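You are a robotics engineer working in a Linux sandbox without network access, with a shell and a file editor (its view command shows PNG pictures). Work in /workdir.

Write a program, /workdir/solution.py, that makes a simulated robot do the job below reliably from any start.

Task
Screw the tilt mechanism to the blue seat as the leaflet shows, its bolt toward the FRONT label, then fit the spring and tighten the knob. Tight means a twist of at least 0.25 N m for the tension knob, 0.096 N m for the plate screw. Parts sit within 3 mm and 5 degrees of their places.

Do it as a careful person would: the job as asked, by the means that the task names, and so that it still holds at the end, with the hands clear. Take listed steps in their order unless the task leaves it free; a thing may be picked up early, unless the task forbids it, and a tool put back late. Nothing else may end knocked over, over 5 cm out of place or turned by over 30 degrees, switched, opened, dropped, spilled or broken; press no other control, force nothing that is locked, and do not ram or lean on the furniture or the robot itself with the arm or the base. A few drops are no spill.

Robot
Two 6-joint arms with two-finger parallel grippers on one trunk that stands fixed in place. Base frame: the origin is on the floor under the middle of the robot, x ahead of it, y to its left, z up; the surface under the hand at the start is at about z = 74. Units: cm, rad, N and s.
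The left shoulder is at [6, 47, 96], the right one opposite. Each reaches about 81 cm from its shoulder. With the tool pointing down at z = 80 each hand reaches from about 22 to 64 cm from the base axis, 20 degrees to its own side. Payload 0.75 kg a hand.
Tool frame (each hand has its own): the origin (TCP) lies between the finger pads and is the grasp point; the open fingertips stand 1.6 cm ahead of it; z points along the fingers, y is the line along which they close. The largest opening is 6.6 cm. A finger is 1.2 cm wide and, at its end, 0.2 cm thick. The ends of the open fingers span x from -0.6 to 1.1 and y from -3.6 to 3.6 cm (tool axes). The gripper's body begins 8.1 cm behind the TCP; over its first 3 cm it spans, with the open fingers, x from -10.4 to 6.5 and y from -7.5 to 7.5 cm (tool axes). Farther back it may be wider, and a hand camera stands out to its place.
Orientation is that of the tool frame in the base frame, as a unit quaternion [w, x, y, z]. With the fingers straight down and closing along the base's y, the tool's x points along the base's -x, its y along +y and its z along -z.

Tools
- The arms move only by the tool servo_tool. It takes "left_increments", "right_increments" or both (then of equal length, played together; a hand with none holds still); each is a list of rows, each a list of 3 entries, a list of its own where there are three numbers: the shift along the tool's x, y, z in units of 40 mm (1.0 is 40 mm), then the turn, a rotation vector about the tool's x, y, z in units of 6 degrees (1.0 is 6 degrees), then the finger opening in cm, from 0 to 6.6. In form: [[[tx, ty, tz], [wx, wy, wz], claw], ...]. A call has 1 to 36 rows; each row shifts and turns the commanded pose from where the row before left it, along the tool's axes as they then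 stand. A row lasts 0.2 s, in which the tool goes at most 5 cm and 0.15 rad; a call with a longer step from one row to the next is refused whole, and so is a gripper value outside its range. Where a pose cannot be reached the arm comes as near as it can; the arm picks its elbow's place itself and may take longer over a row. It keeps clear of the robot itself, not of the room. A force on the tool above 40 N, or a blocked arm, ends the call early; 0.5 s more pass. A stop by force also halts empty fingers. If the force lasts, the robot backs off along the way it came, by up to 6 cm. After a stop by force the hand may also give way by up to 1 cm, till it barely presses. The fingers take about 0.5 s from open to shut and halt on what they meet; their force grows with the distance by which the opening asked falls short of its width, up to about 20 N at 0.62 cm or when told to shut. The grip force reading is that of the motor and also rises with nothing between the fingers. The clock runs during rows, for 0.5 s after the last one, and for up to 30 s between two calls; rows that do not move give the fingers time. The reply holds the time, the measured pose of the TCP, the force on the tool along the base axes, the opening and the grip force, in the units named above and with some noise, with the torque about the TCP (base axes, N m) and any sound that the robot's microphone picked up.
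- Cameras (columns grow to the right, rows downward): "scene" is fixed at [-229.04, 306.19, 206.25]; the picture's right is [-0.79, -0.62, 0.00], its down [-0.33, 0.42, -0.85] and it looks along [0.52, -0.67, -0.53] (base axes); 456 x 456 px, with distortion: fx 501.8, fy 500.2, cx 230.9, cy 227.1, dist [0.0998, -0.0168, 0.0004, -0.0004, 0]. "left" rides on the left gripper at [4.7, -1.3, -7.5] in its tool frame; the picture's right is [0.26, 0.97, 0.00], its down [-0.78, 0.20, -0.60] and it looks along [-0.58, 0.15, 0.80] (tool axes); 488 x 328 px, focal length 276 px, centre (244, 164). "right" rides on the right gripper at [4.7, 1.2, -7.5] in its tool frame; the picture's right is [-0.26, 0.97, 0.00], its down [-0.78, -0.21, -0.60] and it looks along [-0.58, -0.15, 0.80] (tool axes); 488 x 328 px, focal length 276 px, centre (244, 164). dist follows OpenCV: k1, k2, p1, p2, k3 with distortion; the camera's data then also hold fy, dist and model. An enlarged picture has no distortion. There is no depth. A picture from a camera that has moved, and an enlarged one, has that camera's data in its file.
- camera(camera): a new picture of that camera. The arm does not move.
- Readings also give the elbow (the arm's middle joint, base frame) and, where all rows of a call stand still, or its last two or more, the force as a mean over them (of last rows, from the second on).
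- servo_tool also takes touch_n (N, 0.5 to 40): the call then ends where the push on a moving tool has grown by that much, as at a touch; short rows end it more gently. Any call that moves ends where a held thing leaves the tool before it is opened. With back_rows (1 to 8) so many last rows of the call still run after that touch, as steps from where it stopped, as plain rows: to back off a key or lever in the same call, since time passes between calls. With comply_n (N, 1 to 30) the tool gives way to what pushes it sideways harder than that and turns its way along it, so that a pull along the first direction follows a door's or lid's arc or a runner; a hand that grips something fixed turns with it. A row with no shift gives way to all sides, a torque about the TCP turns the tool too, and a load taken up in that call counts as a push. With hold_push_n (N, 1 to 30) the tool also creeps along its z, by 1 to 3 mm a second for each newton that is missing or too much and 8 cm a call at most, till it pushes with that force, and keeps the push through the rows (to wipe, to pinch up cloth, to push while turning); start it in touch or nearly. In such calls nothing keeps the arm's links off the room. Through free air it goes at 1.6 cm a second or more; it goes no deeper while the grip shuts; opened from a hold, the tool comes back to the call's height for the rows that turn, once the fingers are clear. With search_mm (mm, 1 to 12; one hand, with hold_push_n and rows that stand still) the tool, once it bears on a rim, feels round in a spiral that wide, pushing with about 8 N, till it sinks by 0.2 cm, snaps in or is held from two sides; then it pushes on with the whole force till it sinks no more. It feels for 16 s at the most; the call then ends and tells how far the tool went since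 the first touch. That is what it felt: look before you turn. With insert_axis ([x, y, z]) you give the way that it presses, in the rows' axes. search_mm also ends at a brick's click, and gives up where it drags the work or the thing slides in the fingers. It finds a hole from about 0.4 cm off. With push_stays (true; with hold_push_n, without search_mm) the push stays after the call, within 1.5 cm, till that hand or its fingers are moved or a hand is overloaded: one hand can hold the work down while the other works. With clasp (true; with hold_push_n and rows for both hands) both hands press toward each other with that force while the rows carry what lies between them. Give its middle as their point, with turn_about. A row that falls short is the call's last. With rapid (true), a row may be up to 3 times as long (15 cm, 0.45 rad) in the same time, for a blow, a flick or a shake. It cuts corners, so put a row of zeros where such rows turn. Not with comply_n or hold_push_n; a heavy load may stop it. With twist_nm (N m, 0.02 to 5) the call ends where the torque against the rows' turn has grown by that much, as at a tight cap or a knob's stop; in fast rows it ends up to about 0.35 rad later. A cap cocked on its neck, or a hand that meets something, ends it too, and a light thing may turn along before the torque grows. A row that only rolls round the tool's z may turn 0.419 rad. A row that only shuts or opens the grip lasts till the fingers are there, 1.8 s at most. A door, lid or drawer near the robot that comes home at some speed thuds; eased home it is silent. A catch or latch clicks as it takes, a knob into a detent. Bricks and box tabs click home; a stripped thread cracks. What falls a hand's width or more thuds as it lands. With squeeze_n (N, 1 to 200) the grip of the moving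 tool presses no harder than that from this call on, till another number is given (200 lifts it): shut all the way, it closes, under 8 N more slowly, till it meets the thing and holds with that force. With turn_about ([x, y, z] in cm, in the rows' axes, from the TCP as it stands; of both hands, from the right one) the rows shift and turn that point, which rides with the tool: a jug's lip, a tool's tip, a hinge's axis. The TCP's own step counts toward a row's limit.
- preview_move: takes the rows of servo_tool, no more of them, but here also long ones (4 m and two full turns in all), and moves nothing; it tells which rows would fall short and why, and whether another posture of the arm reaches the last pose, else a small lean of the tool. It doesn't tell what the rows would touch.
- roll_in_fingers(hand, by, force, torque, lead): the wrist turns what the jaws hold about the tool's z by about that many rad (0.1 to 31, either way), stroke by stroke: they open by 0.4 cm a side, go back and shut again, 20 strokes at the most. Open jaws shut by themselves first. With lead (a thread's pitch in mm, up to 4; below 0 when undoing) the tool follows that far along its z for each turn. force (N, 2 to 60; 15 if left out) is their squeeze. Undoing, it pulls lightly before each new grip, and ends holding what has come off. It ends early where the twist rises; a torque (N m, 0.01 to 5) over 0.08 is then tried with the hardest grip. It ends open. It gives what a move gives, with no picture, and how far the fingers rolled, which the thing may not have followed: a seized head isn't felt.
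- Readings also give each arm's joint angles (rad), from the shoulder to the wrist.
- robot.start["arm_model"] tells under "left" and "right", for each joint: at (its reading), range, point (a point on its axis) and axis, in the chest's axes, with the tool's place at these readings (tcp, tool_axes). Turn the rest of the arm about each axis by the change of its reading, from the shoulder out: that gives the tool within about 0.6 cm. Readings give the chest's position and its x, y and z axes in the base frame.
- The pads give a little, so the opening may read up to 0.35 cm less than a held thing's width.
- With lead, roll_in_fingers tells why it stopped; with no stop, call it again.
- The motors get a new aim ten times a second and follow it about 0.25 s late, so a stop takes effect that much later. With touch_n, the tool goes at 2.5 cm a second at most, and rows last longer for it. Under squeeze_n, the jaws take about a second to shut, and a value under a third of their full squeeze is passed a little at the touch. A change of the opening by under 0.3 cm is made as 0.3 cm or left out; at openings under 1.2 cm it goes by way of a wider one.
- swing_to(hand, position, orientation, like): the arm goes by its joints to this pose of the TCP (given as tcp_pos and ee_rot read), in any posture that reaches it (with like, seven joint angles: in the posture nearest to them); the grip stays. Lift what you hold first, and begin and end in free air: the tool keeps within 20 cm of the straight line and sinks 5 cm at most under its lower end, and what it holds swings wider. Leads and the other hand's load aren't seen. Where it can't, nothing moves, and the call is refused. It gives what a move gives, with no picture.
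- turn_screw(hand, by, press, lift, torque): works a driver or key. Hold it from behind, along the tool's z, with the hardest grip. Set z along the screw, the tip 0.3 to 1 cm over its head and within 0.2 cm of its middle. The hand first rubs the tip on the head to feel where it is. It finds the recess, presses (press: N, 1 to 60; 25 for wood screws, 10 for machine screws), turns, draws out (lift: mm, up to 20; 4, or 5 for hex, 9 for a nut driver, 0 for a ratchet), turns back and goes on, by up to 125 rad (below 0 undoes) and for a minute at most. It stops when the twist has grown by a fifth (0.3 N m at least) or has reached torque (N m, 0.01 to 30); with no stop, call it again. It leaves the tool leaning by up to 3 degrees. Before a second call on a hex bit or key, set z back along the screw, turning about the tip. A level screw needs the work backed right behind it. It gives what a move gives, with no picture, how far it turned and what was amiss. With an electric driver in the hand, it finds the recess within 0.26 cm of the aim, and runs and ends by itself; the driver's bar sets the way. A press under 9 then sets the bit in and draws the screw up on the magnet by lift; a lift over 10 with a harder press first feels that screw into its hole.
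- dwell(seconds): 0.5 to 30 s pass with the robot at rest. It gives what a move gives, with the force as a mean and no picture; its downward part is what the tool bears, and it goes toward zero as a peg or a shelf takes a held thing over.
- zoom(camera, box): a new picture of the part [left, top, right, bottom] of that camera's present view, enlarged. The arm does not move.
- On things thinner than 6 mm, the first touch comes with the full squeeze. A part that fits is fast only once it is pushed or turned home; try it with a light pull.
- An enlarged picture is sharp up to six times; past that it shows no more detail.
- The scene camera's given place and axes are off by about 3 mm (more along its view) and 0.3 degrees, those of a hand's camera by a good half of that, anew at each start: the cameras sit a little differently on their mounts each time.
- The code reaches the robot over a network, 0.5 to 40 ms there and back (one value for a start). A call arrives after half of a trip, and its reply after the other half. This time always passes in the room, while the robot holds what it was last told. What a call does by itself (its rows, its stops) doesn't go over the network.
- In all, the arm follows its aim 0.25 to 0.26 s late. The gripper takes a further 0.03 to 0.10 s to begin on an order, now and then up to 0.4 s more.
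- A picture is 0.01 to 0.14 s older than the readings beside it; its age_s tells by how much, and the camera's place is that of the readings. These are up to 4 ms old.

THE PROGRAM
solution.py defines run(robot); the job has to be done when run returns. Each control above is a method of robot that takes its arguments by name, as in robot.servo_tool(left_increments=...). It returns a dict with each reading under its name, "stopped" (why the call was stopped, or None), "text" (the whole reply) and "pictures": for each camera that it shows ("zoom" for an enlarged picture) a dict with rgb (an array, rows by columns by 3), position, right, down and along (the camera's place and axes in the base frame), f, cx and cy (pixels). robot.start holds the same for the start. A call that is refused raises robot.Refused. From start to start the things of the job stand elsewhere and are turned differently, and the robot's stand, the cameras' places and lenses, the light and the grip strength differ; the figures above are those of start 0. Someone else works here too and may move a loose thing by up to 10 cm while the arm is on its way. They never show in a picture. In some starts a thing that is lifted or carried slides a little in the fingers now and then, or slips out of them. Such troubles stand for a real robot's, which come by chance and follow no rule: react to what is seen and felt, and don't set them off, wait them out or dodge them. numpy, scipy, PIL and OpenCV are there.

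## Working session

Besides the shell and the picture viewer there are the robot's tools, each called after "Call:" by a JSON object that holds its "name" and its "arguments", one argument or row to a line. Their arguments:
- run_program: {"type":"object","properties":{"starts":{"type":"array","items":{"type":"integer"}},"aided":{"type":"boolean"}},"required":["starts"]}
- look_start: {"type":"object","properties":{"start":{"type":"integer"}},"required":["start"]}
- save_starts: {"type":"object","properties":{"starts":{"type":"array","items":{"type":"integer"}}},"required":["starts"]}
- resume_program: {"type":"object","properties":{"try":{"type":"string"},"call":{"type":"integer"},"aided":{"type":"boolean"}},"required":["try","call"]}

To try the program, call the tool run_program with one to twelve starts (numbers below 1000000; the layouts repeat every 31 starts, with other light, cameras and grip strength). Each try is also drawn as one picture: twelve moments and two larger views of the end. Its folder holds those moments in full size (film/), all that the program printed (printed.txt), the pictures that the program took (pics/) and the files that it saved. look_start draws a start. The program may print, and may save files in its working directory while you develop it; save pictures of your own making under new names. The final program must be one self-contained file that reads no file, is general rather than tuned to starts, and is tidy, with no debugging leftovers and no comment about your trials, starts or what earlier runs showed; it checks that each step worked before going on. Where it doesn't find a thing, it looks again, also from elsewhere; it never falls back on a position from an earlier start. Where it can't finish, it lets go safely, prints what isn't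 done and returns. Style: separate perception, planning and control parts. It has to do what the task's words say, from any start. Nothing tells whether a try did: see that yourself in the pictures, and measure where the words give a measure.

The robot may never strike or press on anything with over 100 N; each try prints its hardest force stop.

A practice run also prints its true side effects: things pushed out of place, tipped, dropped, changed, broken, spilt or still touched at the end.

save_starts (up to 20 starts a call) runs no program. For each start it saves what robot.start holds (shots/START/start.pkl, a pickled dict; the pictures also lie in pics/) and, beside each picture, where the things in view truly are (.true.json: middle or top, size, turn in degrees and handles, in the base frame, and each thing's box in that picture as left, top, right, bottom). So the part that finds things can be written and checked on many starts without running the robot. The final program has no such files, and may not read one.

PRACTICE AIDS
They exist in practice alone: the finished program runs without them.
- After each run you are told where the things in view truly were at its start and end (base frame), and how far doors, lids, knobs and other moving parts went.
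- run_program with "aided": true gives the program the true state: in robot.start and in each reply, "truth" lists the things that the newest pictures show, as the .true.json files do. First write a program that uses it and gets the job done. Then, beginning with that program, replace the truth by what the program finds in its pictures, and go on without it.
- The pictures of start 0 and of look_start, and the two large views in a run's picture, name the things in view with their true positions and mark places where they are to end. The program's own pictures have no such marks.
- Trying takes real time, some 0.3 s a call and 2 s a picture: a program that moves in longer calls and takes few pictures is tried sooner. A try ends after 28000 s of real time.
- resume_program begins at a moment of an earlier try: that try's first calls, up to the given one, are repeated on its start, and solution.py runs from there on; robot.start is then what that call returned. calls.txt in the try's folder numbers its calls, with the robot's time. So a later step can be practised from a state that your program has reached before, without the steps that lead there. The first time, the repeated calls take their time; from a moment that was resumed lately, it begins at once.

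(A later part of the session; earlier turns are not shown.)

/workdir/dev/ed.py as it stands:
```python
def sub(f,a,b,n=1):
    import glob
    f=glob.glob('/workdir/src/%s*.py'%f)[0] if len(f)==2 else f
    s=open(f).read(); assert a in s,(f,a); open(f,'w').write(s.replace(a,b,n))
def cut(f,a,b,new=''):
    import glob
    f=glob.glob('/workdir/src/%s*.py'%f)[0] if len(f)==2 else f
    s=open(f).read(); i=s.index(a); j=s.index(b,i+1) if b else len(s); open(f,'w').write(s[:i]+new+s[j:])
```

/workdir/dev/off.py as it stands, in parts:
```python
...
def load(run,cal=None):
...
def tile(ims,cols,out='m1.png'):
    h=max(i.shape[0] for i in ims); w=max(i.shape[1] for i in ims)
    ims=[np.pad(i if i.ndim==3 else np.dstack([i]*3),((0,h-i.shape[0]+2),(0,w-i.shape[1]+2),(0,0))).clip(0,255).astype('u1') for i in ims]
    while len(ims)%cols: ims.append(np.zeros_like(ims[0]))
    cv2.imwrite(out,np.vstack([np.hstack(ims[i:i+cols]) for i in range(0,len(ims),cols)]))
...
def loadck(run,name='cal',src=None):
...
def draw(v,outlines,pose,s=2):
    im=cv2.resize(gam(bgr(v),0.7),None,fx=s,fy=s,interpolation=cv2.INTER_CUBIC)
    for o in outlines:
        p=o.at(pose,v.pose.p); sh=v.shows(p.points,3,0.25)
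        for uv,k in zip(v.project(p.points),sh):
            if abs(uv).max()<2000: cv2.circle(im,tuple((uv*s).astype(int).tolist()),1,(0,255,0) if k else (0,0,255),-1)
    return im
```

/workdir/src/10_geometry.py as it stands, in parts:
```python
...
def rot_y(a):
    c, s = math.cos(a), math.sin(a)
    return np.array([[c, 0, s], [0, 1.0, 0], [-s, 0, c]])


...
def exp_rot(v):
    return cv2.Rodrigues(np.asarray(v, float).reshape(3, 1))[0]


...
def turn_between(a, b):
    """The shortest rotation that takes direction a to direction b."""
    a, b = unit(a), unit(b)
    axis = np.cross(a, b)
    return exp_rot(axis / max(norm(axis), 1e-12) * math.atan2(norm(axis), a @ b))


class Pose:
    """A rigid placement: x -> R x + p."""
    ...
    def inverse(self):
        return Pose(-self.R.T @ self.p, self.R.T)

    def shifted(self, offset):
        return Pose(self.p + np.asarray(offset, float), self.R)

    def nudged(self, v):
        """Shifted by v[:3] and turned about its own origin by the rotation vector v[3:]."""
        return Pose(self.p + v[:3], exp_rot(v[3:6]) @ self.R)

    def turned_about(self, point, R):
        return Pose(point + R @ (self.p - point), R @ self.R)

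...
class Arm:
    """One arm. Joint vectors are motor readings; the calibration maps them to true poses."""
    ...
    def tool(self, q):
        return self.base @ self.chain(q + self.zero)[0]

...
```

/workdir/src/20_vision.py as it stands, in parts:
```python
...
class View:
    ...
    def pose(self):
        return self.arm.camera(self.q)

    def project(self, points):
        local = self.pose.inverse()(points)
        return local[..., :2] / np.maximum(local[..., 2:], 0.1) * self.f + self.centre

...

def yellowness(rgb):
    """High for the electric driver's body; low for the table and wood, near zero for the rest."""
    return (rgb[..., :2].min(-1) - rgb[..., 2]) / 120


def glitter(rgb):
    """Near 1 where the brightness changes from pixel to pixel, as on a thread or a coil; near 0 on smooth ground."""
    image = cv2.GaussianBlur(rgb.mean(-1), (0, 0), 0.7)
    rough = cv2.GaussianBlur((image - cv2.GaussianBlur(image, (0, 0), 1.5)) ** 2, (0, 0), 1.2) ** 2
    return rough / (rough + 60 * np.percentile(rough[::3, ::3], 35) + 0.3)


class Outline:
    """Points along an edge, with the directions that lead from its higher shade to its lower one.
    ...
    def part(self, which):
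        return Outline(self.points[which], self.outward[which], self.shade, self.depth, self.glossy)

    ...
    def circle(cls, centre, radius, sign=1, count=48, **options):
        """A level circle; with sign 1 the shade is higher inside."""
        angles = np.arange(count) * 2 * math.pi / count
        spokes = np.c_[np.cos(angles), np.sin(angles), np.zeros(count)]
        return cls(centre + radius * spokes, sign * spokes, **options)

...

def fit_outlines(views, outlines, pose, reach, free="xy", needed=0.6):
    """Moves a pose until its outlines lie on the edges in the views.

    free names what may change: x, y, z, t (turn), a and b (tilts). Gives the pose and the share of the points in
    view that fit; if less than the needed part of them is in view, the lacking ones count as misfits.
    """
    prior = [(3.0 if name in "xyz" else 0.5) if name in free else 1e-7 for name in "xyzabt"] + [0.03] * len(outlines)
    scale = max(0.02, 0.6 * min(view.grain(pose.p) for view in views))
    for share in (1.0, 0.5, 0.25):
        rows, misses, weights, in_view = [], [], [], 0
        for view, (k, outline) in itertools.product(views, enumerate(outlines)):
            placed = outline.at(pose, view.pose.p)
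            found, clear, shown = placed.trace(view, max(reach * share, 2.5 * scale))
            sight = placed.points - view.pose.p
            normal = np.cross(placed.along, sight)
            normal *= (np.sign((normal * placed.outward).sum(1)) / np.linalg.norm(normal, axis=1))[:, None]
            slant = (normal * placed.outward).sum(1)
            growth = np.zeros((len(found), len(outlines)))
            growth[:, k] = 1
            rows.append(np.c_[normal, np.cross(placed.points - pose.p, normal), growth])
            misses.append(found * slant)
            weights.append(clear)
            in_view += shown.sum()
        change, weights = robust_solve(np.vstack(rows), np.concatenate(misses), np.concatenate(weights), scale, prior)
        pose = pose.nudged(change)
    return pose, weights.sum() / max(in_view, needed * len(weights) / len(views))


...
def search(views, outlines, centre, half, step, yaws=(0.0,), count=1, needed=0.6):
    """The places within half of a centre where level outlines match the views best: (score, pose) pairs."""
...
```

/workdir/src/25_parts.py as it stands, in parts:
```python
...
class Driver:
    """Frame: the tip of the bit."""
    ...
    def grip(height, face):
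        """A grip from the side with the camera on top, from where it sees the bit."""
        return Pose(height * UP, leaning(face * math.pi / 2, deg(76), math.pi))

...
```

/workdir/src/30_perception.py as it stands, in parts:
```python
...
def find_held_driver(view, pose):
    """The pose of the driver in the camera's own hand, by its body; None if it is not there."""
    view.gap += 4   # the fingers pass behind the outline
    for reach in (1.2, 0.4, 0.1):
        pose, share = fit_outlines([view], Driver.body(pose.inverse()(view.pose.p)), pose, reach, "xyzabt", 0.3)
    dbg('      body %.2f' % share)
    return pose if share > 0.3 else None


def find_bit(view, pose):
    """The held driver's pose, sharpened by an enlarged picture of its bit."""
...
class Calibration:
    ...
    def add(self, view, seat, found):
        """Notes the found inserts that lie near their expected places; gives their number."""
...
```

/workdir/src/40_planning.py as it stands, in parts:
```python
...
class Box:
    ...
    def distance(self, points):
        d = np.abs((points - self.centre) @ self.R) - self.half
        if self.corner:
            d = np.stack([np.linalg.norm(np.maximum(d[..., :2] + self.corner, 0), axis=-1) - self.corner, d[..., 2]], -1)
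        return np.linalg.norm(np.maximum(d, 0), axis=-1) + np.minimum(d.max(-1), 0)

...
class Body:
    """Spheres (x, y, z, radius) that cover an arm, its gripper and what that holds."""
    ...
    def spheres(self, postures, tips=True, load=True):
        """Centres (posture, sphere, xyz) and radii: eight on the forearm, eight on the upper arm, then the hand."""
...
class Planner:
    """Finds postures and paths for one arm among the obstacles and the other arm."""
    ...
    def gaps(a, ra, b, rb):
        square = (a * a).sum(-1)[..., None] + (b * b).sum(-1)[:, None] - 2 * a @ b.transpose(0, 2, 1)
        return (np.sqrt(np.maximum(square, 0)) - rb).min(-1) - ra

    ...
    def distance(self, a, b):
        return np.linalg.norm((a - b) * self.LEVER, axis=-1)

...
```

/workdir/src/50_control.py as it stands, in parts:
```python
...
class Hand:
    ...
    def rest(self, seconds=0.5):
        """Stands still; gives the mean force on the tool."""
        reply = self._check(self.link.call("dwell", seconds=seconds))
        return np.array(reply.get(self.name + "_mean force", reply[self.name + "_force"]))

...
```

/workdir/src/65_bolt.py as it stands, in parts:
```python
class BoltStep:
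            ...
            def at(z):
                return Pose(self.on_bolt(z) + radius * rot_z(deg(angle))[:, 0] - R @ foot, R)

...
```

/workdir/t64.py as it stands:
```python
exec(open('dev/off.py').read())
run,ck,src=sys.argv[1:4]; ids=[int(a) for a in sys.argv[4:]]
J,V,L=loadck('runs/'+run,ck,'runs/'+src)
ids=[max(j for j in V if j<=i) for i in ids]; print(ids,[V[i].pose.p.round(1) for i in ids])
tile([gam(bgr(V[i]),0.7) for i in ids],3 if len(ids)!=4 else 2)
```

```bash
cd /workdir; tail -22 runs/088_start100/o.txt | cut -c1-170; echo; awk '/checkpoint screws/,/checkpoint spring/' runs/088_start105/o.txt | grep -v '  press\|body\|  bit\|  head' | sed 's/  */ /g' | cut -c1-170 | tail -42
```

```text
#859 Traceback (most recent call last):
  File "solution.py", line 2826, in guarded
    try: body(rb,restore(rb) if 'CKPT' in globals() else Bench(rb))
         ~~~~^^^^^^^^^^^^^^^^^^^^^^^^^^^^^^^^^^^^^^^^^^^^^^^^^^^^^^
  File "solution.py", line 2845, in body
    upto(rb,J); J.stand_down()
    ~~~~^^^^^^
  File "solution.py", line 2842, in upto
    f(); done.append(name); ckpt(rb,J,name)
    ~^^
  File "solution.py", line 2837, in <lambda>
    def stages(rb,J): return (('cal',lambda:print(J.calibrate().round(2),J.seat.p)),('mech',lambda:MechanismStep(J).run()),('right',J.survey_tools),('screws',lambda:Screw
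                                                                                                                                                                          
  File "solution.py", line 2774, in tighten
    stopped, z = self.wind(), Knob.SEATED - Knob.TRAVEL
                 ~~~~~~~~~^^
  File "solution.py", line 2750, in wind
    hand.travel(hand.planner.line(stroke[0], begin.shifted(5 * UP))[-1])
                ~~~~~~~~~~~~~~~~~~~~~~~~~~~~~~~~~~~~~~~~~~~~~~~~~~~^^^^
TypeError: 'NoneType' object is not subscriptable

#859 real 907 s, 860 calls

#556 out 3 [-0.103 -0.09 0.548] 0.057606020284069415
#558 drive right 0 (np.float64(0.0), array([0.553, 0.449, 1.725, 2.221, 0.513, 0.725]), array([False]))
#558 travel True [array([38., -8., 98.]), array([ 46., -7., 100.]), array([53., -8., 98.])]
#563 look [-0.128 0.915 -0.448] [3.501 0.896 6.33 ]
#570 hover [0.02 0.002 0.309]
#597 out 3 [ 0.09 -0.052 0.813] 0.052652847195154506
#602 look [ 0.121 0.567 -0.237] [ 2.161 -0.464 0.428]
#611 hover [ 0.003 -0.033 0.358]
#630 out 3 [0.107 0.089 0.89 ] 0.05486533942841332
#635 look [-0.008 0.002 0.021] [-0.04 0.071 0.529]
#635 travel True [array([53., -8., 99.]), array([ 48., -4., 107.]), array([ 39., -1., 106.]), array([ 31., -0., 102.])]
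#641 look [-0.005 0.057 -0.114] [ 0.433 -0.017 -0.34 ]
#641 handover [31.127 0.212 86.62 ] [ 0.01 -0.011 1. ] [0.758 0.319 1.734 1.444 0.984 1.2 ] [ 0.871 -0.144 2.201 2.059 0.416 1.031] [ 0. 0. 19.2]
#648 gap 4.16 [0.948 0.08 1.995 2.157 0.361 0.958] [-0.024 -0.019 -0.025]
#653 drive left 2 (np.float64(0.0), array([ 0.605, -0.041, 2.258, 2.244, 0.527, 0.792]), array([False]))
#653 travel True [array([ 31., -0., 106.]), array([ 39., 13., 103.])]
#657 look [-0.066 0.027 0.007] [-0.526 0.208 0.226]
#664 hover [0.009 0.029 0.371]
#687 out 3 [-0.039 0.075 0.704] 0.04768504128592055
#689 drive left 1 (np.float64(0.0), array([0.483, 0.296, 1.783, 2.098, 0.407, 0.987]), array([False]))
#689 travel True [array([ 39., 13., 103.]), array([ 54., 13., 103.])]
#693 look [ 0.021 -0.207 0.001] [-0.564 -0.1 -0.27 ]
#700 hover [0.018 0.044 0.317]
#719 out 3 [ 0.158 -0.071 0.808] 0.05054224685381703
#724 look [ 0.028 0.009 -0.014] [ 0.065 -0.089 -0.038]
#724 travel True [array([ 54., 13., 104.]), array([ 50., 8., 106.]), array([ 46., 6., 106.]), array([ 31., -0., 106.])]
#730 look [ 0.065 -0.822 -0.478] [-2.599 -0.196 0.09 ]
#730 handover [31.445 -0.569 86.202] [-0.006 0.038 0.999] [0.833 0.156 1.881 1.735 0.667 1.234] [0.683 0.071 2.111 1.771 0.877 0.948] [ 0. 0. 14.98]
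#737 gap 4.16 [0.829 0.237 1.941 1.84 0.735 0.935] [-0.087 0.06 0.025]
#742 travel True [array([ 31., 0., 101.]), array([ 41., -7., 105.]), array([ 56., -34., 113.]), array([ 56., -34., 100.])]
#748 look [ 2.886 -3.011 1.937] [-10.001 -11.989 -9.176]
#749 mouth 0.77 [0.15 0.06 0. ]
#762 back [0.278 0.165 0.348] -0.024833941986399877
#765 checkpoint driver call 765 t 837.1 cpu 53
#770 bolt 0.79 [-0.02 0.08 0. ]
#780 stands 0.04
#816 stands 0.67
#822 gap 2.89 [0.046 0.166 0.075] (15, 0) [ 0.137 0.22 -0.966]
#826 travel True [array([ 33., -16., 80.]), array([ 34., -18., 85.]), array([36., -9., 95.]), array([46., -3., 94.])]
#847 lowered [0.097 0.048 0.042]
#861 ring 0.75
#862 checkpoint spring call 862 t 947.0 cpu 61
```

```bash
cd /workdir && awk '/checkpoint right/,0' runs/088_start109/o.txt | grep -v 'travel' | sed 's/  */ /g' | cut -c1-150 | head -70
```

```text
#258 checkpoint right call 258 t 311.6 cpu 30
#258 [99. 0.1 0.1 0.2 0.2 99. 1. 0.1] 3 [1, 0, 2, 3]
#261 head 0.97 [0.04 0. 0. ]
#261 bring right 3 [-0.226 -0.127 -0.966] [-0.05 0.254 -0.966]
#269 gap 0.97 [-0.049 0.048 -0.015] (15, 180) [-0.226 -0.127 -0.966]
#281 sink 3 0.0 0 [ 0.022 -0.029 -0.594]
#290 head 0.77 [ 0.02 -0.04 0. ]
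#290 stands 3 [33.793 -5.753 81.1 ]
#292 bring left 1 [ 0.121 -0.229 -0.966] [ 0.208 -0.154 -0.966]
#304 gap 0.97 [-0.022 0.051 -0.239] (15, 0) [ 0.121 -0.229 -0.966]
#315 sink 1 0.0 0 [ 0.028 0.06 -0.648]
#324 head 0.81 [0.02 0.04 0. ]
#324 stands 1 [50.593 13.916 81.1 ]
#329 head 0.95 [-0.06 0.02 0. ]
#329 bring right 0 [-0.208 -0.154 -0.966] [ 0.009 0.259 -0.966]
#343 gap 0.97 [-0.015 0.03 -0.081] (15, 180) [-0.208 -0.154 -0.966]
#360 sink 0 0.0 0 [-0.075 0.019 -0.524]
#369 head 0.46 [-0.12 0. 0. ]
#369 stands 0 [48.594 -7.042 81.1 ]
#373 head 0.98 [-0.14 -0.04 0. ]
#373 bring right 2 [ 0.332 -0.518 -0.788] [ 0.265 0.556 -0.788]
#377 REFUSED swing_to it found no way there; nothing moved
#379 REFUSED swing_to it found no way there; nothing moved
#381 REFUSED swing_to it found no way there; nothing moved
#383 REFUSED swing_to it found no way there; nothing moved
#385 REFUSED swing_to it found no way there; nothing moved
#387 REFUSED swing_to it found no way there; nothing moved
#389 REFUSED swing_to it found no way there; nothing moved
#391 REFUSED swing_to it found no way there; nothing moved
#392 REFUSED swing_to it found no way there; nothing moved
#394 gap 0.0 [ 0.072 -0.179 1.153] (38, 0) [ 0.332 -0.518 -0.788]
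#395 REFUSED swing_to it found no way there; nothing moved
#405 head 0.96 [ 0. -0.04 0. ]
#405 bring right 2 [ 0.374 -0.489 -0.788] [ 0.265 0.556 -0.788]
#409 REFUSED swing_to it found no way there; nothing moved
#411 REFUSED swing_to it found no way there; nothing moved
#413 REFUSED swing_to it found no way there; nothing moved
#415 REFUSED swing_to it found no way there; nothing moved
#417 REFUSED swing_to it found no way there; nothing moved
#419 REFUSED swing_to it found no way there; nothing moved
#421 REFUSED swing_to it found no way there; nothing moved
#423 REFUSED swing_to it found no way there; nothing moved
#424 REFUSED swing_to it found no way there; nothing moved
#426 gap 0.0 [ 0.163 -0.011 1.127] (38, 0) [ 0.374 -0.489 -0.788]
#427 REFUSED swing_to it found no way there; nothing moved
#435 head 0.96 [-0.04 -0.04 0. ]
#435 bring right 2 [ 0.331 -0.519 -0.788] [ 0.265 0.556 -0.788]
#439 REFUSED swing_to it found no way there; nothing moved
#441 REFUSED swing_to it found no way there; nothing moved
#443 REFUSED swing_to it found no way there; nothing moved
#445 REFUSED swing_to it found no way there; nothing moved
#447 REFUSED swing_to it found no way there; nothing moved
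#449 REFUSED swing_to it found no way there; nothing moved
#451 REFUSED swing_to it found no way there; nothing moved
#452 REFUSED swing_to it found no way there; nothing moved
#453 REFUSED swing_to it found no way there; nothing moved
#454 REFUSED swing_to it found no way there; nothing moved
#456 gap 0.0 [ 0.032 -0.158 1.068] (38, 0) [ 0.331 -0.519 -0.788]
#457 REFUSED swing_to it found no way there; nothing moved
#466 head 0.95 [-0.02 -0.04 0. ]
#466 bring right 2 [ 0.375 -0.489 -0.788] [ 0.265 0.556 -0.788]
#470 REFUSED swing_to it found no way there; nothing moved
#472 REFUSED swing_to it found no way there; nothing moved
#474 REFUSED swing_to it found no way there; nothing moved
#476 REFUSED swing_to it found no way there; nothing moved
#478 REFUSED swing_to it found no way there; nothing moved
#480 REFUSED swing_to it found no way there; nothing moved
#482 REFUSED swing_to it found no way there; nothing moved
#484 REFUSED swing_to it found no way there; nothing moved
#485 REFUSED swing_to it found no way there; nothing moved
```

```bash
cd /workdir && grep -c REFUSED runs/088*/o.txt; sed -n '376,386p' runs/088_start109/calls.txt | cut -c1-260; python - <<'E'
import pickle
L=pickle.load(open('/workdir/runs/088_start109/log.pkl','rb'))
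for i in (378,379,380,393): print(i,L[i][0],[l[:200] for l in L[i][2]['text'].split('\n') if not l.startswith(('left_','chest','t:'))])
E
python t64.py 088_start105 screws 088_start105 747 748 749 729 562 601
```

```text
runs/088_start100/o.txt:4
runs/088_start102/o.txt:2
runs/088_start103/o.txt:3
runs/088_start105/o.txt:0
runs/088_start106/o.txt:5
runs/088_start107/o.txt:5
runs/088_start108/o.txt:2
runs/088_start109/o.txt:254
376 450.1 s swing_to
377 450.9 s swing_to
378 451.8 s servo_tool
379 452.6 s swing_to
380 453.6 s servo_tool
381 454.4 s swing_to
382 455.3 s servo_tool
383 456.1 s swing_to
384 456.9 s servo_tool
385 457.6 s swing_to
386 458.4 s servo_tool
378 servo_tool ['right_tcp_pos: [25.62, -27.52, 79.22]', 'right_ee_rot: [0.301, 0.441, 0.835, -0.134]', 'right_force: [-0.1, -1.7, 1.9]', 'right_torque: [-0.14, -0.01, -0.06]', 'right_finger_gap: 2.35', 'right_gripper_force: 0.1', 'right_joint angles: [1.183, 0.403, 0.0, 2.241, -0.7, 0.997, 2.693]', 'right_elbow: [12.51, -31.0, 121.21]', "right hand out of reach, approached as far as the arm can: row 2 (row 2: the arm would meet the robot's body; short by 0.5 cm and 0.0 rad)", "right joints allow a turn about the tool's z of: [0.0, -0.524]"]
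379 swing_to ['right_tcp_pos: [25.67, -27.48, 79.35]', 'right_ee_rot: [0.301, 0.437, 0.837, -0.133]', 'right_force: [0.7, 1.0, -3.3]', 'right_torque: [0.09, 0.01, 0.02]', 'right_finger_gap: 2.35', 'right_gripper_force: 0.1', 'right_joint angles: [1.183, 0.4, 0.0, 2.241, -0.7, 0.998, 2.683]', 'right_elbow: [12.5, -31.1, 121.29]']
380 servo_tool ['right_tcp_pos: [25.64, -27.26, 79.16]', 'right_ee_rot: [0.301, 0.435, 0.838, -0.131]', 'right_force: [-1.1, -1.4, 1.5]', 'right_torque: [-0.12, -0.01, -0.07]', 'right_finger_gap: 2.35', 'right_gripper_force: 0.0', 'right_joint angles: [1.187, 0.407, 0.0, 2.238, -0.703, 0.993, 2.686]', 'right_elbow: [12.51, -30.9, 121.21]', "right hand out of reach, approached as far as the arm can: row 2 (row 2: the arm would meet the robot's body; short by 0.9 cm and 0.017 rad)", "right joints allow a turn about the tool's z of: [0.0, -0.524]"]
393 servo_tool ['right_tcp_pos: [25.67, -27.26, 79.16]', 'right_ee_rot: [0.301, 0.44, 0.836, -0.132]', 'right_force: [-0.9, -1.8, 0.7]', 'right_torque: [0.01, 0.03, 0.0]', 'right_finger_gap: 2.35', 'right_gripper_force: 0.1', 'right_joint angles: [1.185, 0.408, 0.0, 2.234, -0.7, 0.997, 2.693]', 'right_elbow: [12.49, -30.88, 121.21]', "right hand out of reach, approached as far as the arm can: row 1 (row 1: the arm would meet the robot's body; short by 0.4 cm and 0.0 rad)", "right joints allow a turn about the tool's z of: [0.0, -0.524]"]
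[747, 748, 749, 729, 562, 601] [array([ 51.1, -38. , 106.5]), array([ 51.1, -38. , 106.5]), array([ 51.1, -38. , 106.5]), array([ 32.6,   6. , 112.2]), array([ 51.2, -14. , 105.1]), array([ 52. , -14.6, 105.9])]
```

View /workdir/m1.png

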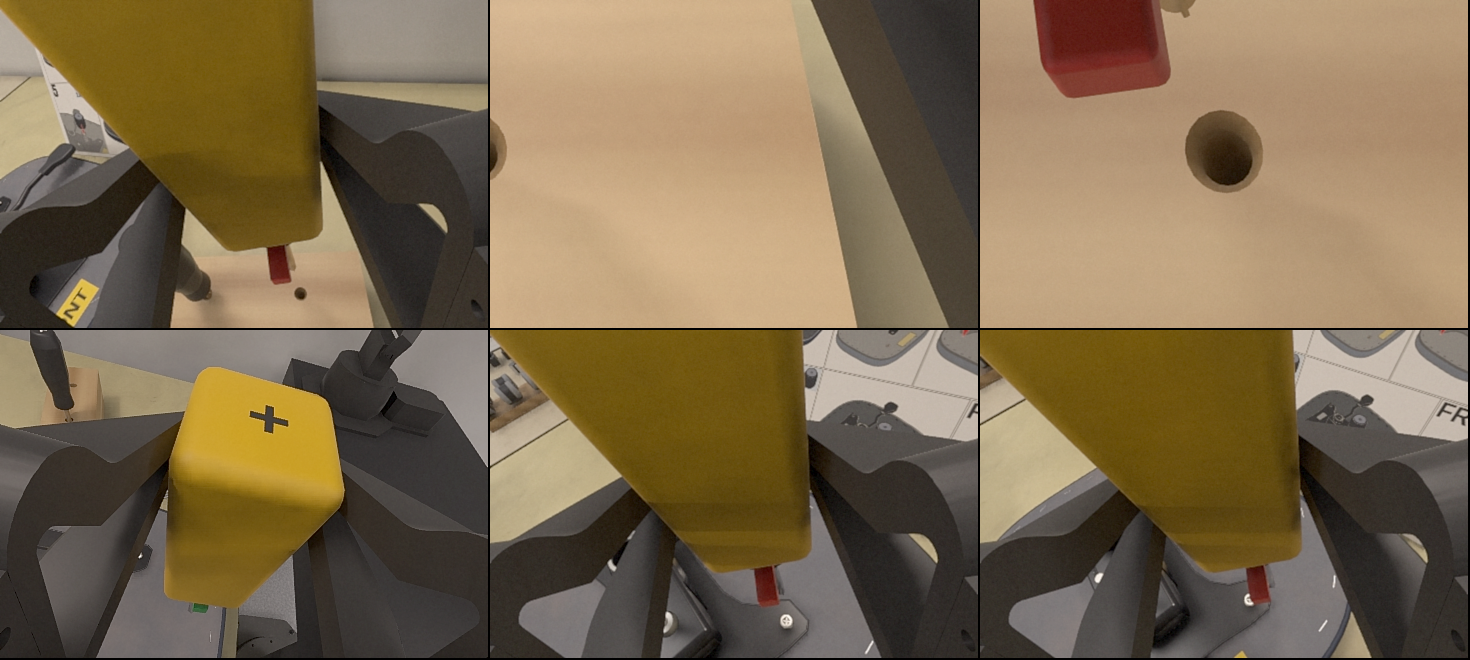

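```bash
cd /workdir && for d in runs/088*; do echo $d; grep ' body \| bit \| look ' $d/o.txt | sed 's/  */ /g' | awk '/body/{b=$3} /bit/{t=$3} /look/{$2="";printf "   %s/%s %s\n",b,t,$0}' | sed 's/\([0-9]\.[0-9][0-9]\)[0-9]*/\1/g' | tr -s ' ' | paste - - ; done | cut -c1-160
```

```text
runs/088_start100
 0.75/0.87 #471 [ 0.08 0.15 -0.10] [ 0.7 -0.26 0.22]	 0.71/0.73 #507 [-0.04 0.55 -0.21] [ 2.18 -0.04 -0.30]
 0.72/0.66 #534 [-0.02 0.02 -0.00] [-0.05 0.07 0.15]	 0.73/0.65 #540 [ 0.01 -0.02 -0.02] [ 0.01 0.00 -0.15]
 0.94/0.72 #557 [-0.08 -0.14 0.14] [-0.52 0.06 0.41]	 0.88/0.56 #591 [-0.00 -0.15 0.06] [-0.39 -0.07 0.03 ]
 0.90/0.62 #634 [ 0.00 0.91 -0.19] [ 2.68 0.00 -0.05]	 0.90/0.48 #669 [ 0.01 0.92 -0.08 ] [ 2.74 -0.07 0.08]
 0.90/0.64 #702 [0.02 0.22 0.01] [ 0.65 -0.06 -0.13]	 0.70/0.73 #707 [0.01 0.01 0.05] [-0.25 0.01 0.54]
 0.50/0.86 #727 [-0.03 -0.06 0.18] [-0.81 -0.64 0.24]	
runs/088_start102
 0.73/0.84 #584 [ 0.05 0.13 -0.02] [ 0.56 -0.53 0.10]	 0.72/0.65 #624 [-0.03 0.18 0.00] [ 0.57 -0.02 -0.04]
 0.74/0.67 #653 [ 0.00 -0.09 0.00] [-0.08 0.06 0.04]	 0.69/0.74 #660 [-0.01 0.02 -0.03] [ 0.16 0.11 -0.28]
 0.85/0.58 #678 [ 0.00 -0.37 -0.08] [-0.58 -0.06 0.85 ]	 0.83/0.64 #716 [0.09 0.11 0.06 ] [-0.48 -0.05 -0.28 ]
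 0.82/0.60 #751 [ 0.00 0.03 -0.00] [ 0.11 -0.01 -0.01]	 0.81/0.72 #757 [ 0.00 -0.02 -0.04] [-0.21 -0.04 -0.06]
 0.52/0.88 #776 [0.09 0.07 0.16] [-0.11 -0.57 0.16]	
runs/088_start103
 0.79/0.79 #509 [0.08 0.21 0.09] [ 0.42 -0.59 0.63]	 0.81/0.63 #549 [-0.03 0.02 -0.02] [0.13 0.13 0.09]
 0.82/0.65 #584 [-0.00 0.16 -0.00] [ 0.66 -0.00 0.07]	 0.85/0.64 #590 [ 0.01 -0.01 -0.01] [ 0.06 -0.00 -0.13]
 0.80/0.55 #609 [-0.17 -0.07 -0.31] [-0.31 0.43 0.88]	 0.79/0.50 #649 [ 0.07 -0.01 0.05] [-0.07 -0.28 -0.24]
 0.78/0.58 #678 [ 0.03 -0.08 0.01] [-0.10 -0.15 0.03]	 0.75/0.48 #683 [ 0.01 -0.02 -0.09] [-0.25 0.04 -0.72 ]
 0.56/0.69 #703 [-0.13 0.8 -0.09 ] [ 2.32 -0.08 0.09 ]	
runs/088_start105
 0.75/0.63 #526 [ 0.07 0.18 -0.00] [ 0.76 -0.43 -6.98]	 0.61/0.74 #563 [-0.12 0.91 -0.44] [3.50 0.89 6.33 ]
 0.65/0.73 #602 [ 0.12 0.56 -0.23] [ 2.16 -0.46 0.42]	 0.70/0.59 #635 [-0.00 0.00 0.02] [-0.04 0.07 0.52]
 0.68/0.71 #641 [-0.00 0.05 -0.11] [ 0.43 -0.01 -0.34 ]	 0.92/0.52 #657 [-0.06 0.02 0.00] [-0.52 0.20 0.22]
 0.90/0.53 #693 [ 0.02 -0.20 0.00] [-0.56 -0.1 -0.27 ]	 0.89/0.48 #724 [ 0.02 0.00 -0.01] [ 0.06 -0.08 -0.03]
 0.86/0.55 #730 [ 0.06 -0.82 -0.47] [-2.59 -0.19 0.09 ]	 0.46/0.01 #748 [ 2.88 -3.01 1.93] [-10.00 -11.98 -9.17]
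runs/088_start106
 0.74/0.79 #650 [-0.11 0.28 -0.02] [1.21 1.10 4.14]	 0.79/0.80 #686 [-0.00 0.04 -0.00] [ 0.41 -0.46 -0.92 ]
 0.77/0.72 #717 [-0.09 -0.02 -0. ] [ 0.04 -0.09 -0.64]	 0.88/0.68 #723 [ 0.41 0.57 -0.07] [ 1.87 -0.58 -2.32]
 0.86/0.70 #744 [-0.13 -0.03 0.19] [-0.22 0.01 0.68]	 0.88/0.70 #776 [ 0.00 -0.05 0.01 ] [-0.04 0.03 -0.50]
 0.86/0.60 #807 [-0.00 -0.16 -0.00] [-0.41 -0.00 0.01]	 0.74/0.63 #813 [ 0.01 0.01 -0.02] [-0.12 -0.00 -0.28]
 0.59/0.84 #830 [0.15 0.07 0.23] [-0.20 -0.94 -0.26]	
runs/088_start107
 0.63/0.78 #460 [0.07 0.27 0.03] [ 0.72 -0.14 0.02]	 0.64/0.76 #494 [ 0.00 0.12 -0.02] [ 0.39 -0.05 0.1 ]
 0.59/0.80 #529 [0.00 0.06 0.00] [ 0.38 -0.01 0.24]	 0.65/0.80 #535 [ 0. 0.88 -0.45] [ 3.49 0.04 -0.88]
 0.93/0.73 #553 [ 0.08 -0.07 0.18] [-0.16 -0.59 1.47]	 0.93/0.55 #583 [-0.03 -0.09 0.01] [-0.26 0.09 -0.54 ]
 0.90/0.54 #610 [-0.04 -0.17 -0.03] [-0.43 0.05 -0.22]	 0.79/0.42 #615 [-0.04 -1.06 -0.44] [-3.42 0.21 -0.51]
 0.47/0.45 #636 [-0.01 -0.15 0.36] [-1.58 -1.22 1.26]	
runs/088_start108
 0.87/0.85 #489 [ 0.13 0.07 -0.01] [ 0.18 -0.51 0.05]	 0.84/0.64 #527 [-0.00 -0.06 -0.00] [ 0.04 0.02 -0.36]
 0.84/0.69 #562 [-0.01 0.12 0.00] [ 0.15 -0.02 0.21]	 0.91/0.81 #569 [ 0.00 -0.03 -0.00] [-0.05 0.03 -0.15]
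 0.93/0.58 #587 [0.25 0.07 0.08] [ 0.42 -0.63 0.60]	 0.90/0.65 #627 [-0.00 0.01 0.00] [-0.11 0.07 -0.11]
 0.90/0.65 #662 [-0.02 -0.05 0.01 ] [-0.19 0.03 -0.01]	 0.86/0.78 #668 [ 0.01 -0.02 0.02] [-0.06 0.01 0.16]
 0.59/0.85 #689 [0.11 0.14 0.13] [-0.24 -0.36 -0.33 ]	
runs/088_start109
```

```bash
cd /workdir && cat > t73.py <<'E'
exec(open('dev/off.py').read())
out=[]
for run in sorted(glob.glob('runs/088*')+glob.glob('runs/079*')+glob.glob('runs/077*')):
    try: J,V,L=loadck(run,'screws')
    except Exception as e: continue
    for i,v in V.items():
        if L[i][0]=='camera' and abs(v.gap-4.16)<0.1 and i+1 in V:
            z=V[i+1]
            for w in (v,z):
                for k in ('reply','last'): w.__dict__.pop(k,None)
                w.rgb=w.rgb.astype('u1')
            out.append((run[5:],i,v,z))
pickle.dump(out,open('drv.pkl','wb')); print(len(out))
ims=[]; seen=set()
for run,i,v,z in out:
    if (run,v.arm.name) not in seen and v.arm.name=='right' and [o for o in out if o[0]==run][-1][1]==i or 0: pass
last={o[0]:o for o in out}
def sat(rgb): return 3.0*(rgb[...,:2].min(-1)-rgb[...,2])/(np.maximum(rgb.sum(-1),0)+25)
for run,i,v,z in list(last.values())[-8:]:
    r=v.rgb.astype('f4'); ims+= [cv2.resize(x,None,fx=.5,fy=.5,interpolation=cv2.INTER_AREA) for x in (v.rgb[...,::-1].copy(),(yellowness(r)*255).clip(0,255).astype('u1'),(sat(r)*200).clip(0,255).astype('u1'))]
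tile(ims,6)
E
python t73.py
```

```text
109
```

View /workdir/m1.png

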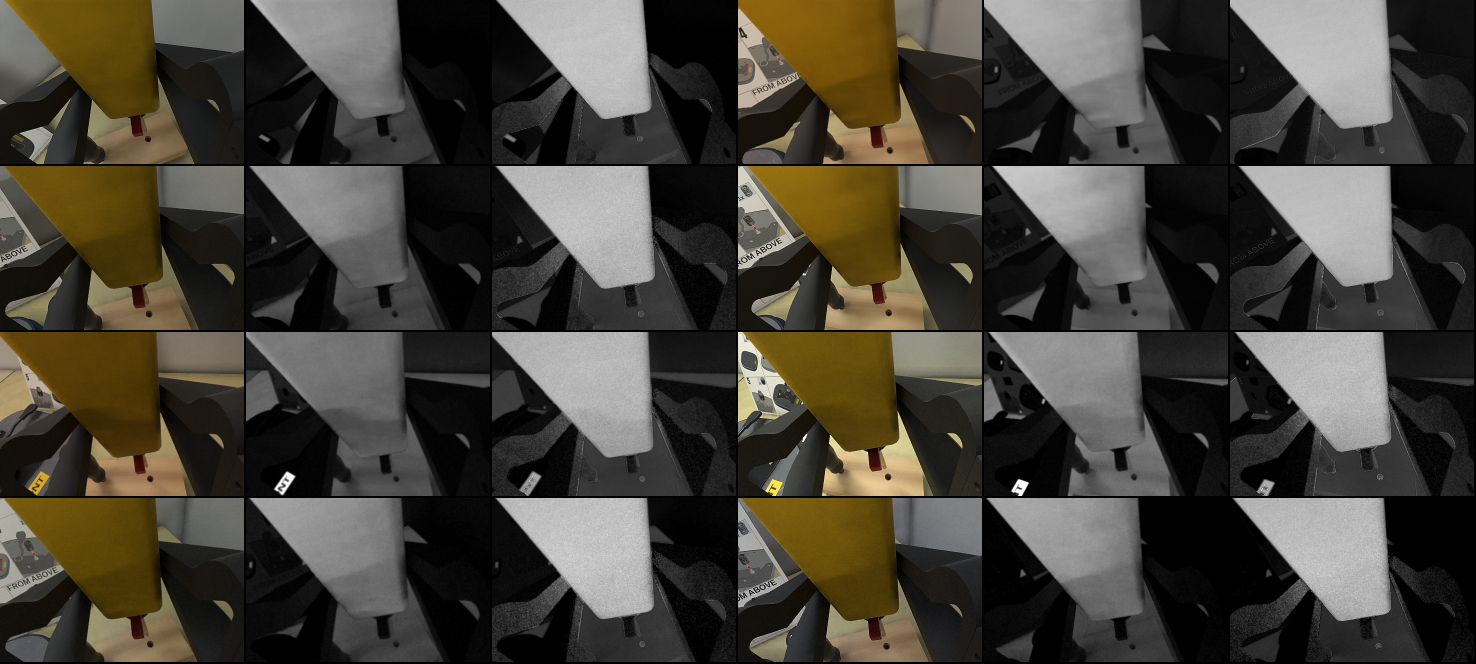

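```bash
cd /workdir && cat > /tmp/p.py <<'E'
exec(open('dev/ed.py').read())
cut('20','def yellowness(','def glitter(','''def yellowness(rgb):
    """High for the electric driver's body in any light; low for the table, wood and the rest."""
    return 3 * (rgb[..., :2].min(-1) - rgb[..., 2]) / (np.maximum(rgb.sum(-1), 0) + 25)


''')
sub('20','''    free names what may change: x, y, z, t (turn), a and b (tilts). Gives the pose and the share of the points in
    view that fit; if less than the needed part of them is in view, the lacking ones count as misfits.
    """
    prior = [(3.0 if name in "xyz" else 0.5) if name in free else 1e-7 for name in "xyzabt"] + [0.03] * len(outlines)
''','''    free names what may change: shifts (x, y, z) and turns (a, b, t) along the axes of a frame. Gives the pose and the
    share of the points in view that fit; if less than the needed part of them is in view, the rest count as misfits.
    """
    frame = frame or Pose(pose.p)
    prior = [(3.0 if name in "xyz" else 0.5) if name in free else 1e-7 for name in "xyzabt"] + [0.03] * len(outlines)
''')
sub('20','free="xy", needed=0.6):','free="xy", needed=0.6, frame=None):')
sub('20','np.c_[normal, np.cross(placed.points - pose.p, normal), growth]','np.c_[normal @ frame.R, np.cross(placed.points - frame.p, normal) @ frame.R, growth]')
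sub('20','        pose = pose.nudged(change)\n','        pose = pose.turned_about(frame.p, exp_rot(frame.R @ change[3:6])).shifted(frame.R @ change[:3])\n')
E
python /tmp/p.py; cat > t74.py <<'E'
exec(open('dev/off.py').read())
D=pickle.load(open('drv.pkl','rb')); dbg=lambda *a:0
def lin(rgb): return (rgb[...,:2].min(-1)-2*rgb[...,2])/80
def body(eye,shade):
    o=Driver.body(eye)
    for x in o: x.shade=shade
    return o
def bit(view,pose,half=0.5):
    eye=view.pose.p; parts=[part.at(pose,eye) for part in Driver.bit(pose.inverse()(eye))]
    sights=np.vstack([part.points for part in parts])-eye
    level=(eye-pose.p+sights*(pose.p[2]-eye[2])/sights[:,2:])*[1,1,0]
    s,f=search([view],[Outline(level,np.vstack([part.outward for part in parts]),faint,glossy=True)],pose.p,half,0.015)[0]
    return s,f.p
VAR={'con':[(1.5,'xzb',yellowness),(0.4,'xzb',yellowness),(0.15,'xzb',yellowness)],
 'con+free':[(1.5,'xzb',yellowness),(0.4,'xzb',yellowness),(0.15,'xyzabt',yellowness)],
 'con+lin':[(1.5,'xzb',yellowness),(0.4,'xzb',yellowness),(0.1,'xyzabt',lin)],
 'con+yt':[(1.5,'xzb',yellowness),(0.4,'xyzb',yellowness),(0.15,'xyzbt',yellowness)],
 'con+yt lin':[(1.5,'xzb',yellowness),(0.4,'xyzb',yellowness),(0.1,'xyzbt',lin)]}
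rng=np.random.default_rng(0)
for name,st in VAR.items():
    R={'left':[],'right':[]}
    for run,i,v,z in D[::2]:
        v.rgb=v.rgb.astype('f4'); z.rgb=z.rgb.astype('f4'); v.gap=8.16; T=v.arm.tool(v.q); tips=[]
        for k in range(3):
            g=Driver.grip(14.6 if v.arm.name=='right' else 18.9,0); s=rng.uniform(-1,1,3)*[0.9,0.5,0.12]*(k>0)
            P=T@Pose([s[0],0,s[1]],rot_y(s[2]))@g.inverse()
            for reach,free,sh in st: P,share=fit_outlines([v],body(P.inverse()(v.pose.p),sh),P,reach,free,0.3,T)
            tips.append(P.p)
            if k==0: sc,b=bit(z,P); row=[share,sc,*P.inverse()(b)[:2]]
        R[v.arm.name].append(row+[np.ptp(tips,axis=0).max()])
    for h,r in R.items():
        r=np.array(r); g=r[:,1]>0.45
        print('%-11s %-5s share min %.2f med %.2f | bit min %.2f med %.2f ok %d/%d | off mean %s sd %s max %s | spread med %.2f max %.2f'%(name,h,r[:,0].min(),np.median(r[:,0]),r[:,1].min(),np.median(r[:,1]),g.sum(),len(r),r[g,2:4].mean(0).round(2),r[g,2:4].std(0).round(2),abs(r[g,2:4]).max(0).round(2),np.median(r[:,4]),r[:,4].max()))
E
time python t74.py
```

```text
con         left  share min 0.67 med 0.81 | bit min 0.35 med 0.60 ok 20/22 | off mean [0.04 0.01] sd [0.13 0.07] max [0.38 0.15] | spread med 0.00 max 0.07
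con         right share min 0.47 med 0.79 | bit min 0.64 med 0.75 ok 33/33 | off mean [-0.11  0.01] sd [0.11 0.15] max [0.37 0.44] | spread med 0.00 max 0.01
con+free    left  share min 0.66 med 0.83 | bit min 0.33 med 0.59 ok 20/22 | off mean [ 0.08 -0.02] sd [0.15 0.1 ] max [0.4 0.4] | spread med 0.02 max 0.30
con+free    right share min 0.53 med 0.83 | bit min 0.16 med 0.77 ok 32/33 | off mean [-0.09  0.01] sd [0.08 0.13] max [0.2  0.47] | spread med 0.00 max 1.94
con+lin     left  share min 0.80 med 0.87 | bit min 0.34 med 0.59 ok 20/22 | off mean [ 0.03 -0.01] sd [0.16 0.09] max [0.44 0.37] | spread med 0.00 max 0.01
con+lin     right share min 0.60 med 0.84 | bit min 0.58 med 0.75 ok 33/33 | off mean [-0.03  0.04] sd [0.08 0.15] max [0.23 0.46] | spread med 0.00 max 0.38
con+yt      left  share min 0.65 med 0.82 | bit min 0.33 med 0.59 ok 20/22 | off mean [0.05 0.01] sd [0.12 0.04] max [0.39 0.09] | spread med 0.01 max 0.20
con+yt      right share min 0.72 med 0.83 | bit min 0.64 med 0.76 ok 33/33 | off mean [-0.09  0.01] sd [0.08 0.13] max [0.2  0.48] | spread med 0.00 max 0.01
con+yt lin  left  share min 0.78 med 0.86 | bit min 0.32 med 0.58 ok 20/22 | off mean [0.01 0.01] sd [0.16 0.05] max [0.41 0.11] | spread med 0.00 max 0.01
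con+yt lin  right share min 0.65 med 0.82 | bit min 0.63 med 0.76 ok 33/33 | off mean [-0.06  0.02] sd [0.08 0.14] max [0.33 0.48] | spread med 0.00 max 0.01
real	1m5.634s
user	1m4.673s
sys	0m1.748s
```

```bash
cd /workdir && cat > /tmp/p.py <<'E'
exec(open('dev/ed.py').read())
sub('30','''    for reach in (1.2, 0.4, 0.1):
        pose, share = fit_outlines([view], Driver.body(pose.inverse()(view.pose.p)), pose, reach, "xyzabt", 0.3)
''','''    tool = view.arm.tool(view.q)
    flat = tool.inverse() @ pose
    side = flat.R[:, np.abs(flat.R[1]).argmax()]
    flat = Pose(R=turn_between(side * np.sign(side[1]), [0, 1, 0])) @ flat
    pose = tool @ flat.shifted([0, -flat.p[1], 0])
    for reach, free in ((1.5, "xzb"), (0.4, "xyzb"), (0.15, "xyzbt")):
        pose, share = fit_outlines([view], Driver.body(pose.inverse()(view.pose.p)), pose, reach, free, 0.3, tool)
''')
sub('30','return pose if share > 0.3 else None\n\n\ndef find_bit','return pose if share > 0.45 else None\n\n\ndef find_bit')
E
python /tmp/p.py; cat > t75.py <<'E'
exec(open('t74.py').read().split('VAR=')[0])
ims=[]
for run,i,v,z in D:
    v.rgb=v.rgb.astype('f4'); z.rgb=z.rgb.astype('f4'); T=v.arm.tool(v.q)
    P=find_held_driver(v,T@Driver.grip(14.6 if v.arm.name=='right' else 18.9,0).inverse())
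    sc,b=bit(z,P); o=P.inverse()(b); s2,b2=bit(z,P,0.28)
    if abs(o[:2]).max()>0.25 or sc<0.48:
        print(run,i,v.arm.name,round(sc,2),o,round(s2,2),P.inverse()(b2),(T.inverse()@P).p)
        im=draw(z,Driver.bit(P.inverse()(z.pose.p)),Pose(b,P.R),1); cv2.circle(im,tuple(z.project(P([0,0,0.95])).astype(int).tolist()),3,(255,0,255),-1)
        ims.append(im[:,80:408])
tile(ims[:15],5)
E
python t75.py
```

```text
077_start2 898 left 0.33 [-0.053 -0.031 -0.001] 0.33 [-0.053 -0.031 -0.001] [-18.697   0.095   3.89 ]
079_start42 581 left 0.47 [0.18  0.064 0.002] 0.47 [0.18  0.064 0.002] [-17.939   0.044   4.106]
088_start102 677 left 0.59 [ 0.358 -0.058 -0.002] 0.56 [ 0.021  0.058 -0.   ] [-18.325   0.057   4.562]
088_start103 548 right 0.7 [ 0.169  0.482 -0.002] 0.65 [-0.062  0.004  0.   ] [-13.846   0.041   3.686]
088_start103 583 right 0.67 [ 0.087  0.463 -0.005] 0.65 [-0.081 -0.003  0.001] [-13.819   0.043   3.868]
088_start103 589 right 0.75 [0.092 0.457 0.   ] 0.64 [-0.055 -0.032 -0.   ] [-13.839   0.027   3.856]
088_start103 608 left 0.55 [ 0.36  -0.044 -0.   ] 0.52 [0.044 0.043 0.001] [-18.571   0.222   4.661]
088_start103 682 left 0.45 [0.076 0.005 0.001] 0.45 [0.076 0.005 0.001] [-18.539   0.048   4.712]
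088_start105 747 right 0.0 [-0.433 -0.239  0.03 ] 0.0 [-0.3   -0.07   0.021] [-14.702  -0.051   4.644]
088_start106 716 right 0.72 [-0.155  0.303 -0.002] 0.72 [-0.155  0.303 -0.002] [-13.858  -0.063   3.919]
088_start106 722 right 0.69 [-0.368  0.584  0.019] 0.66 [-0.088 -0.038  0.003] [-13.766  -0.018   4.409]
088_start107 614 left 0.43 [ 0.008 -0.433  0.002] 0.4 [-0.062 -0.001  0.004] [-18.208  -0.045   5.887]
088_start108 586 left 0.61 [ 0.389 -0.087  0.002] 0.58 [ 0.016  0.025 -0.   ] [-18.15   -0.034   4.32 ]
```

View /workdir/m1.png

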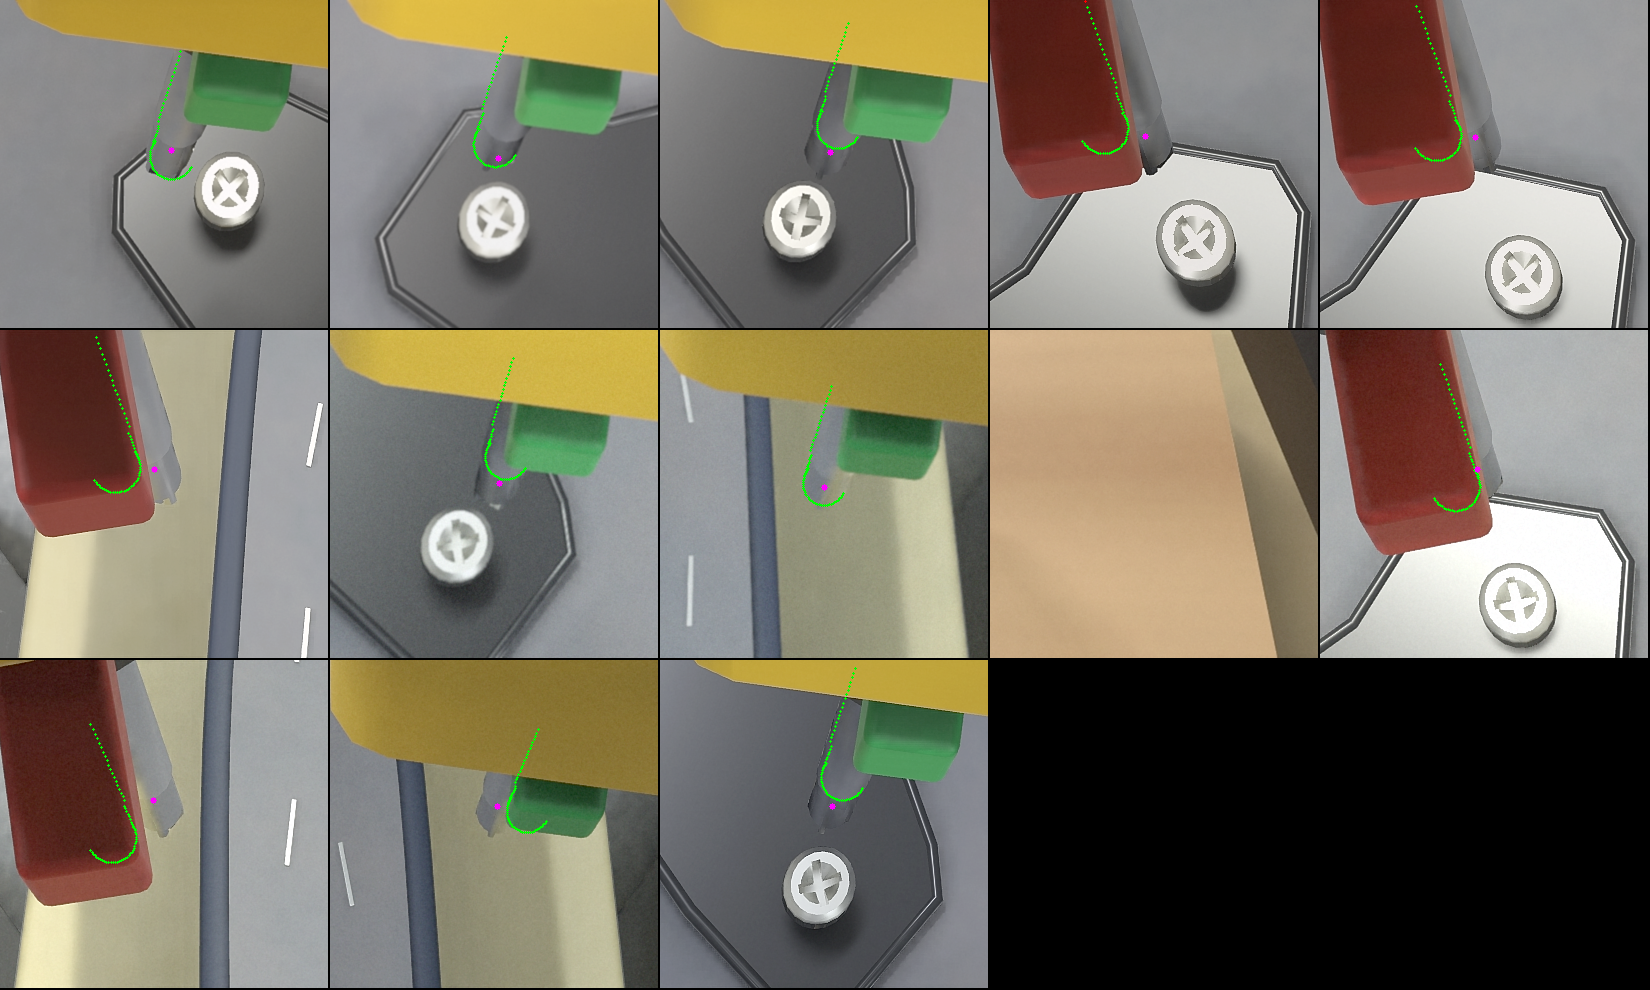

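```bash
cd /workdir && cat > t76.py <<'E'
exec(open('dev/off.py').read())
import re
rows=[]
for run in sorted(glob.glob('runs/0[5-8]*')):
    try: L=pickle.load(open(run+'/log.pkl','rb'))
    except Exception: continue
    for i,(n,kw,o) in enumerate(L):
        m=re.search(r"(left|right) hand out of reach[^\n]*",o['text'])
        if m: rows.append((run[5:],i,m.group(1),re.sub(r'row \d+','',m.group(0))[58:130],np.delete(o[m.group(1)+'_joint angles'],2),o[m.group(1)+'_finger_gap']))
st=pickle.load(open('runs/088_start109/log.pkl','rb'))[0][2]; A={h:Arm(h,st) for h in('left','right')}
seen=set()
for run,i,h,txt,q,gap in rows:
    key=(run,h,txt[:25],tuple(q.round(0)))
    if key in seen: continue
    seen.add(key); b=Body(A[h]); b.opening=gap; c,r=b.spheres(q); c=c[0]
    d=np.array([B.distance(c[16:])-r[16:] for B in Planner.TRUNK]); k=np.unravel_index(d.argmin(),d.shape)
    g=Planner.gaps(c[None,16:],r[16:],c[None,3:16],r[3:16])[0]
    print(run,i,h,txt,q.round(2),'trunk %.1f'%d.min(),k[0],c[16+k[1]].round(1),r[16+k[1]],'self %.1f'%g.min(),g.argmin())
E
python t76.py | cut -c1-230 | tail -30
```

```text
081_start53 125 right   (: the arm would meet the robot's body; short by 0.9 cm and 0.052 rad) [1.16 0.35 1.96 0.08 0.84 1.7 ] trunk 2.3 0 [ 16.1 -16.4  90.5] 1.8 self 9.2 23
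088_start109 378 right   (: the arm would meet the robot's body; short by 0.5 cm and 0.0 rad) [ 1.18  0.4   2.24 -0.7   1.    2.69] trunk 3.0 0 [ 16.8 -26.3  84.9] 1.8 self 8.2 23
```

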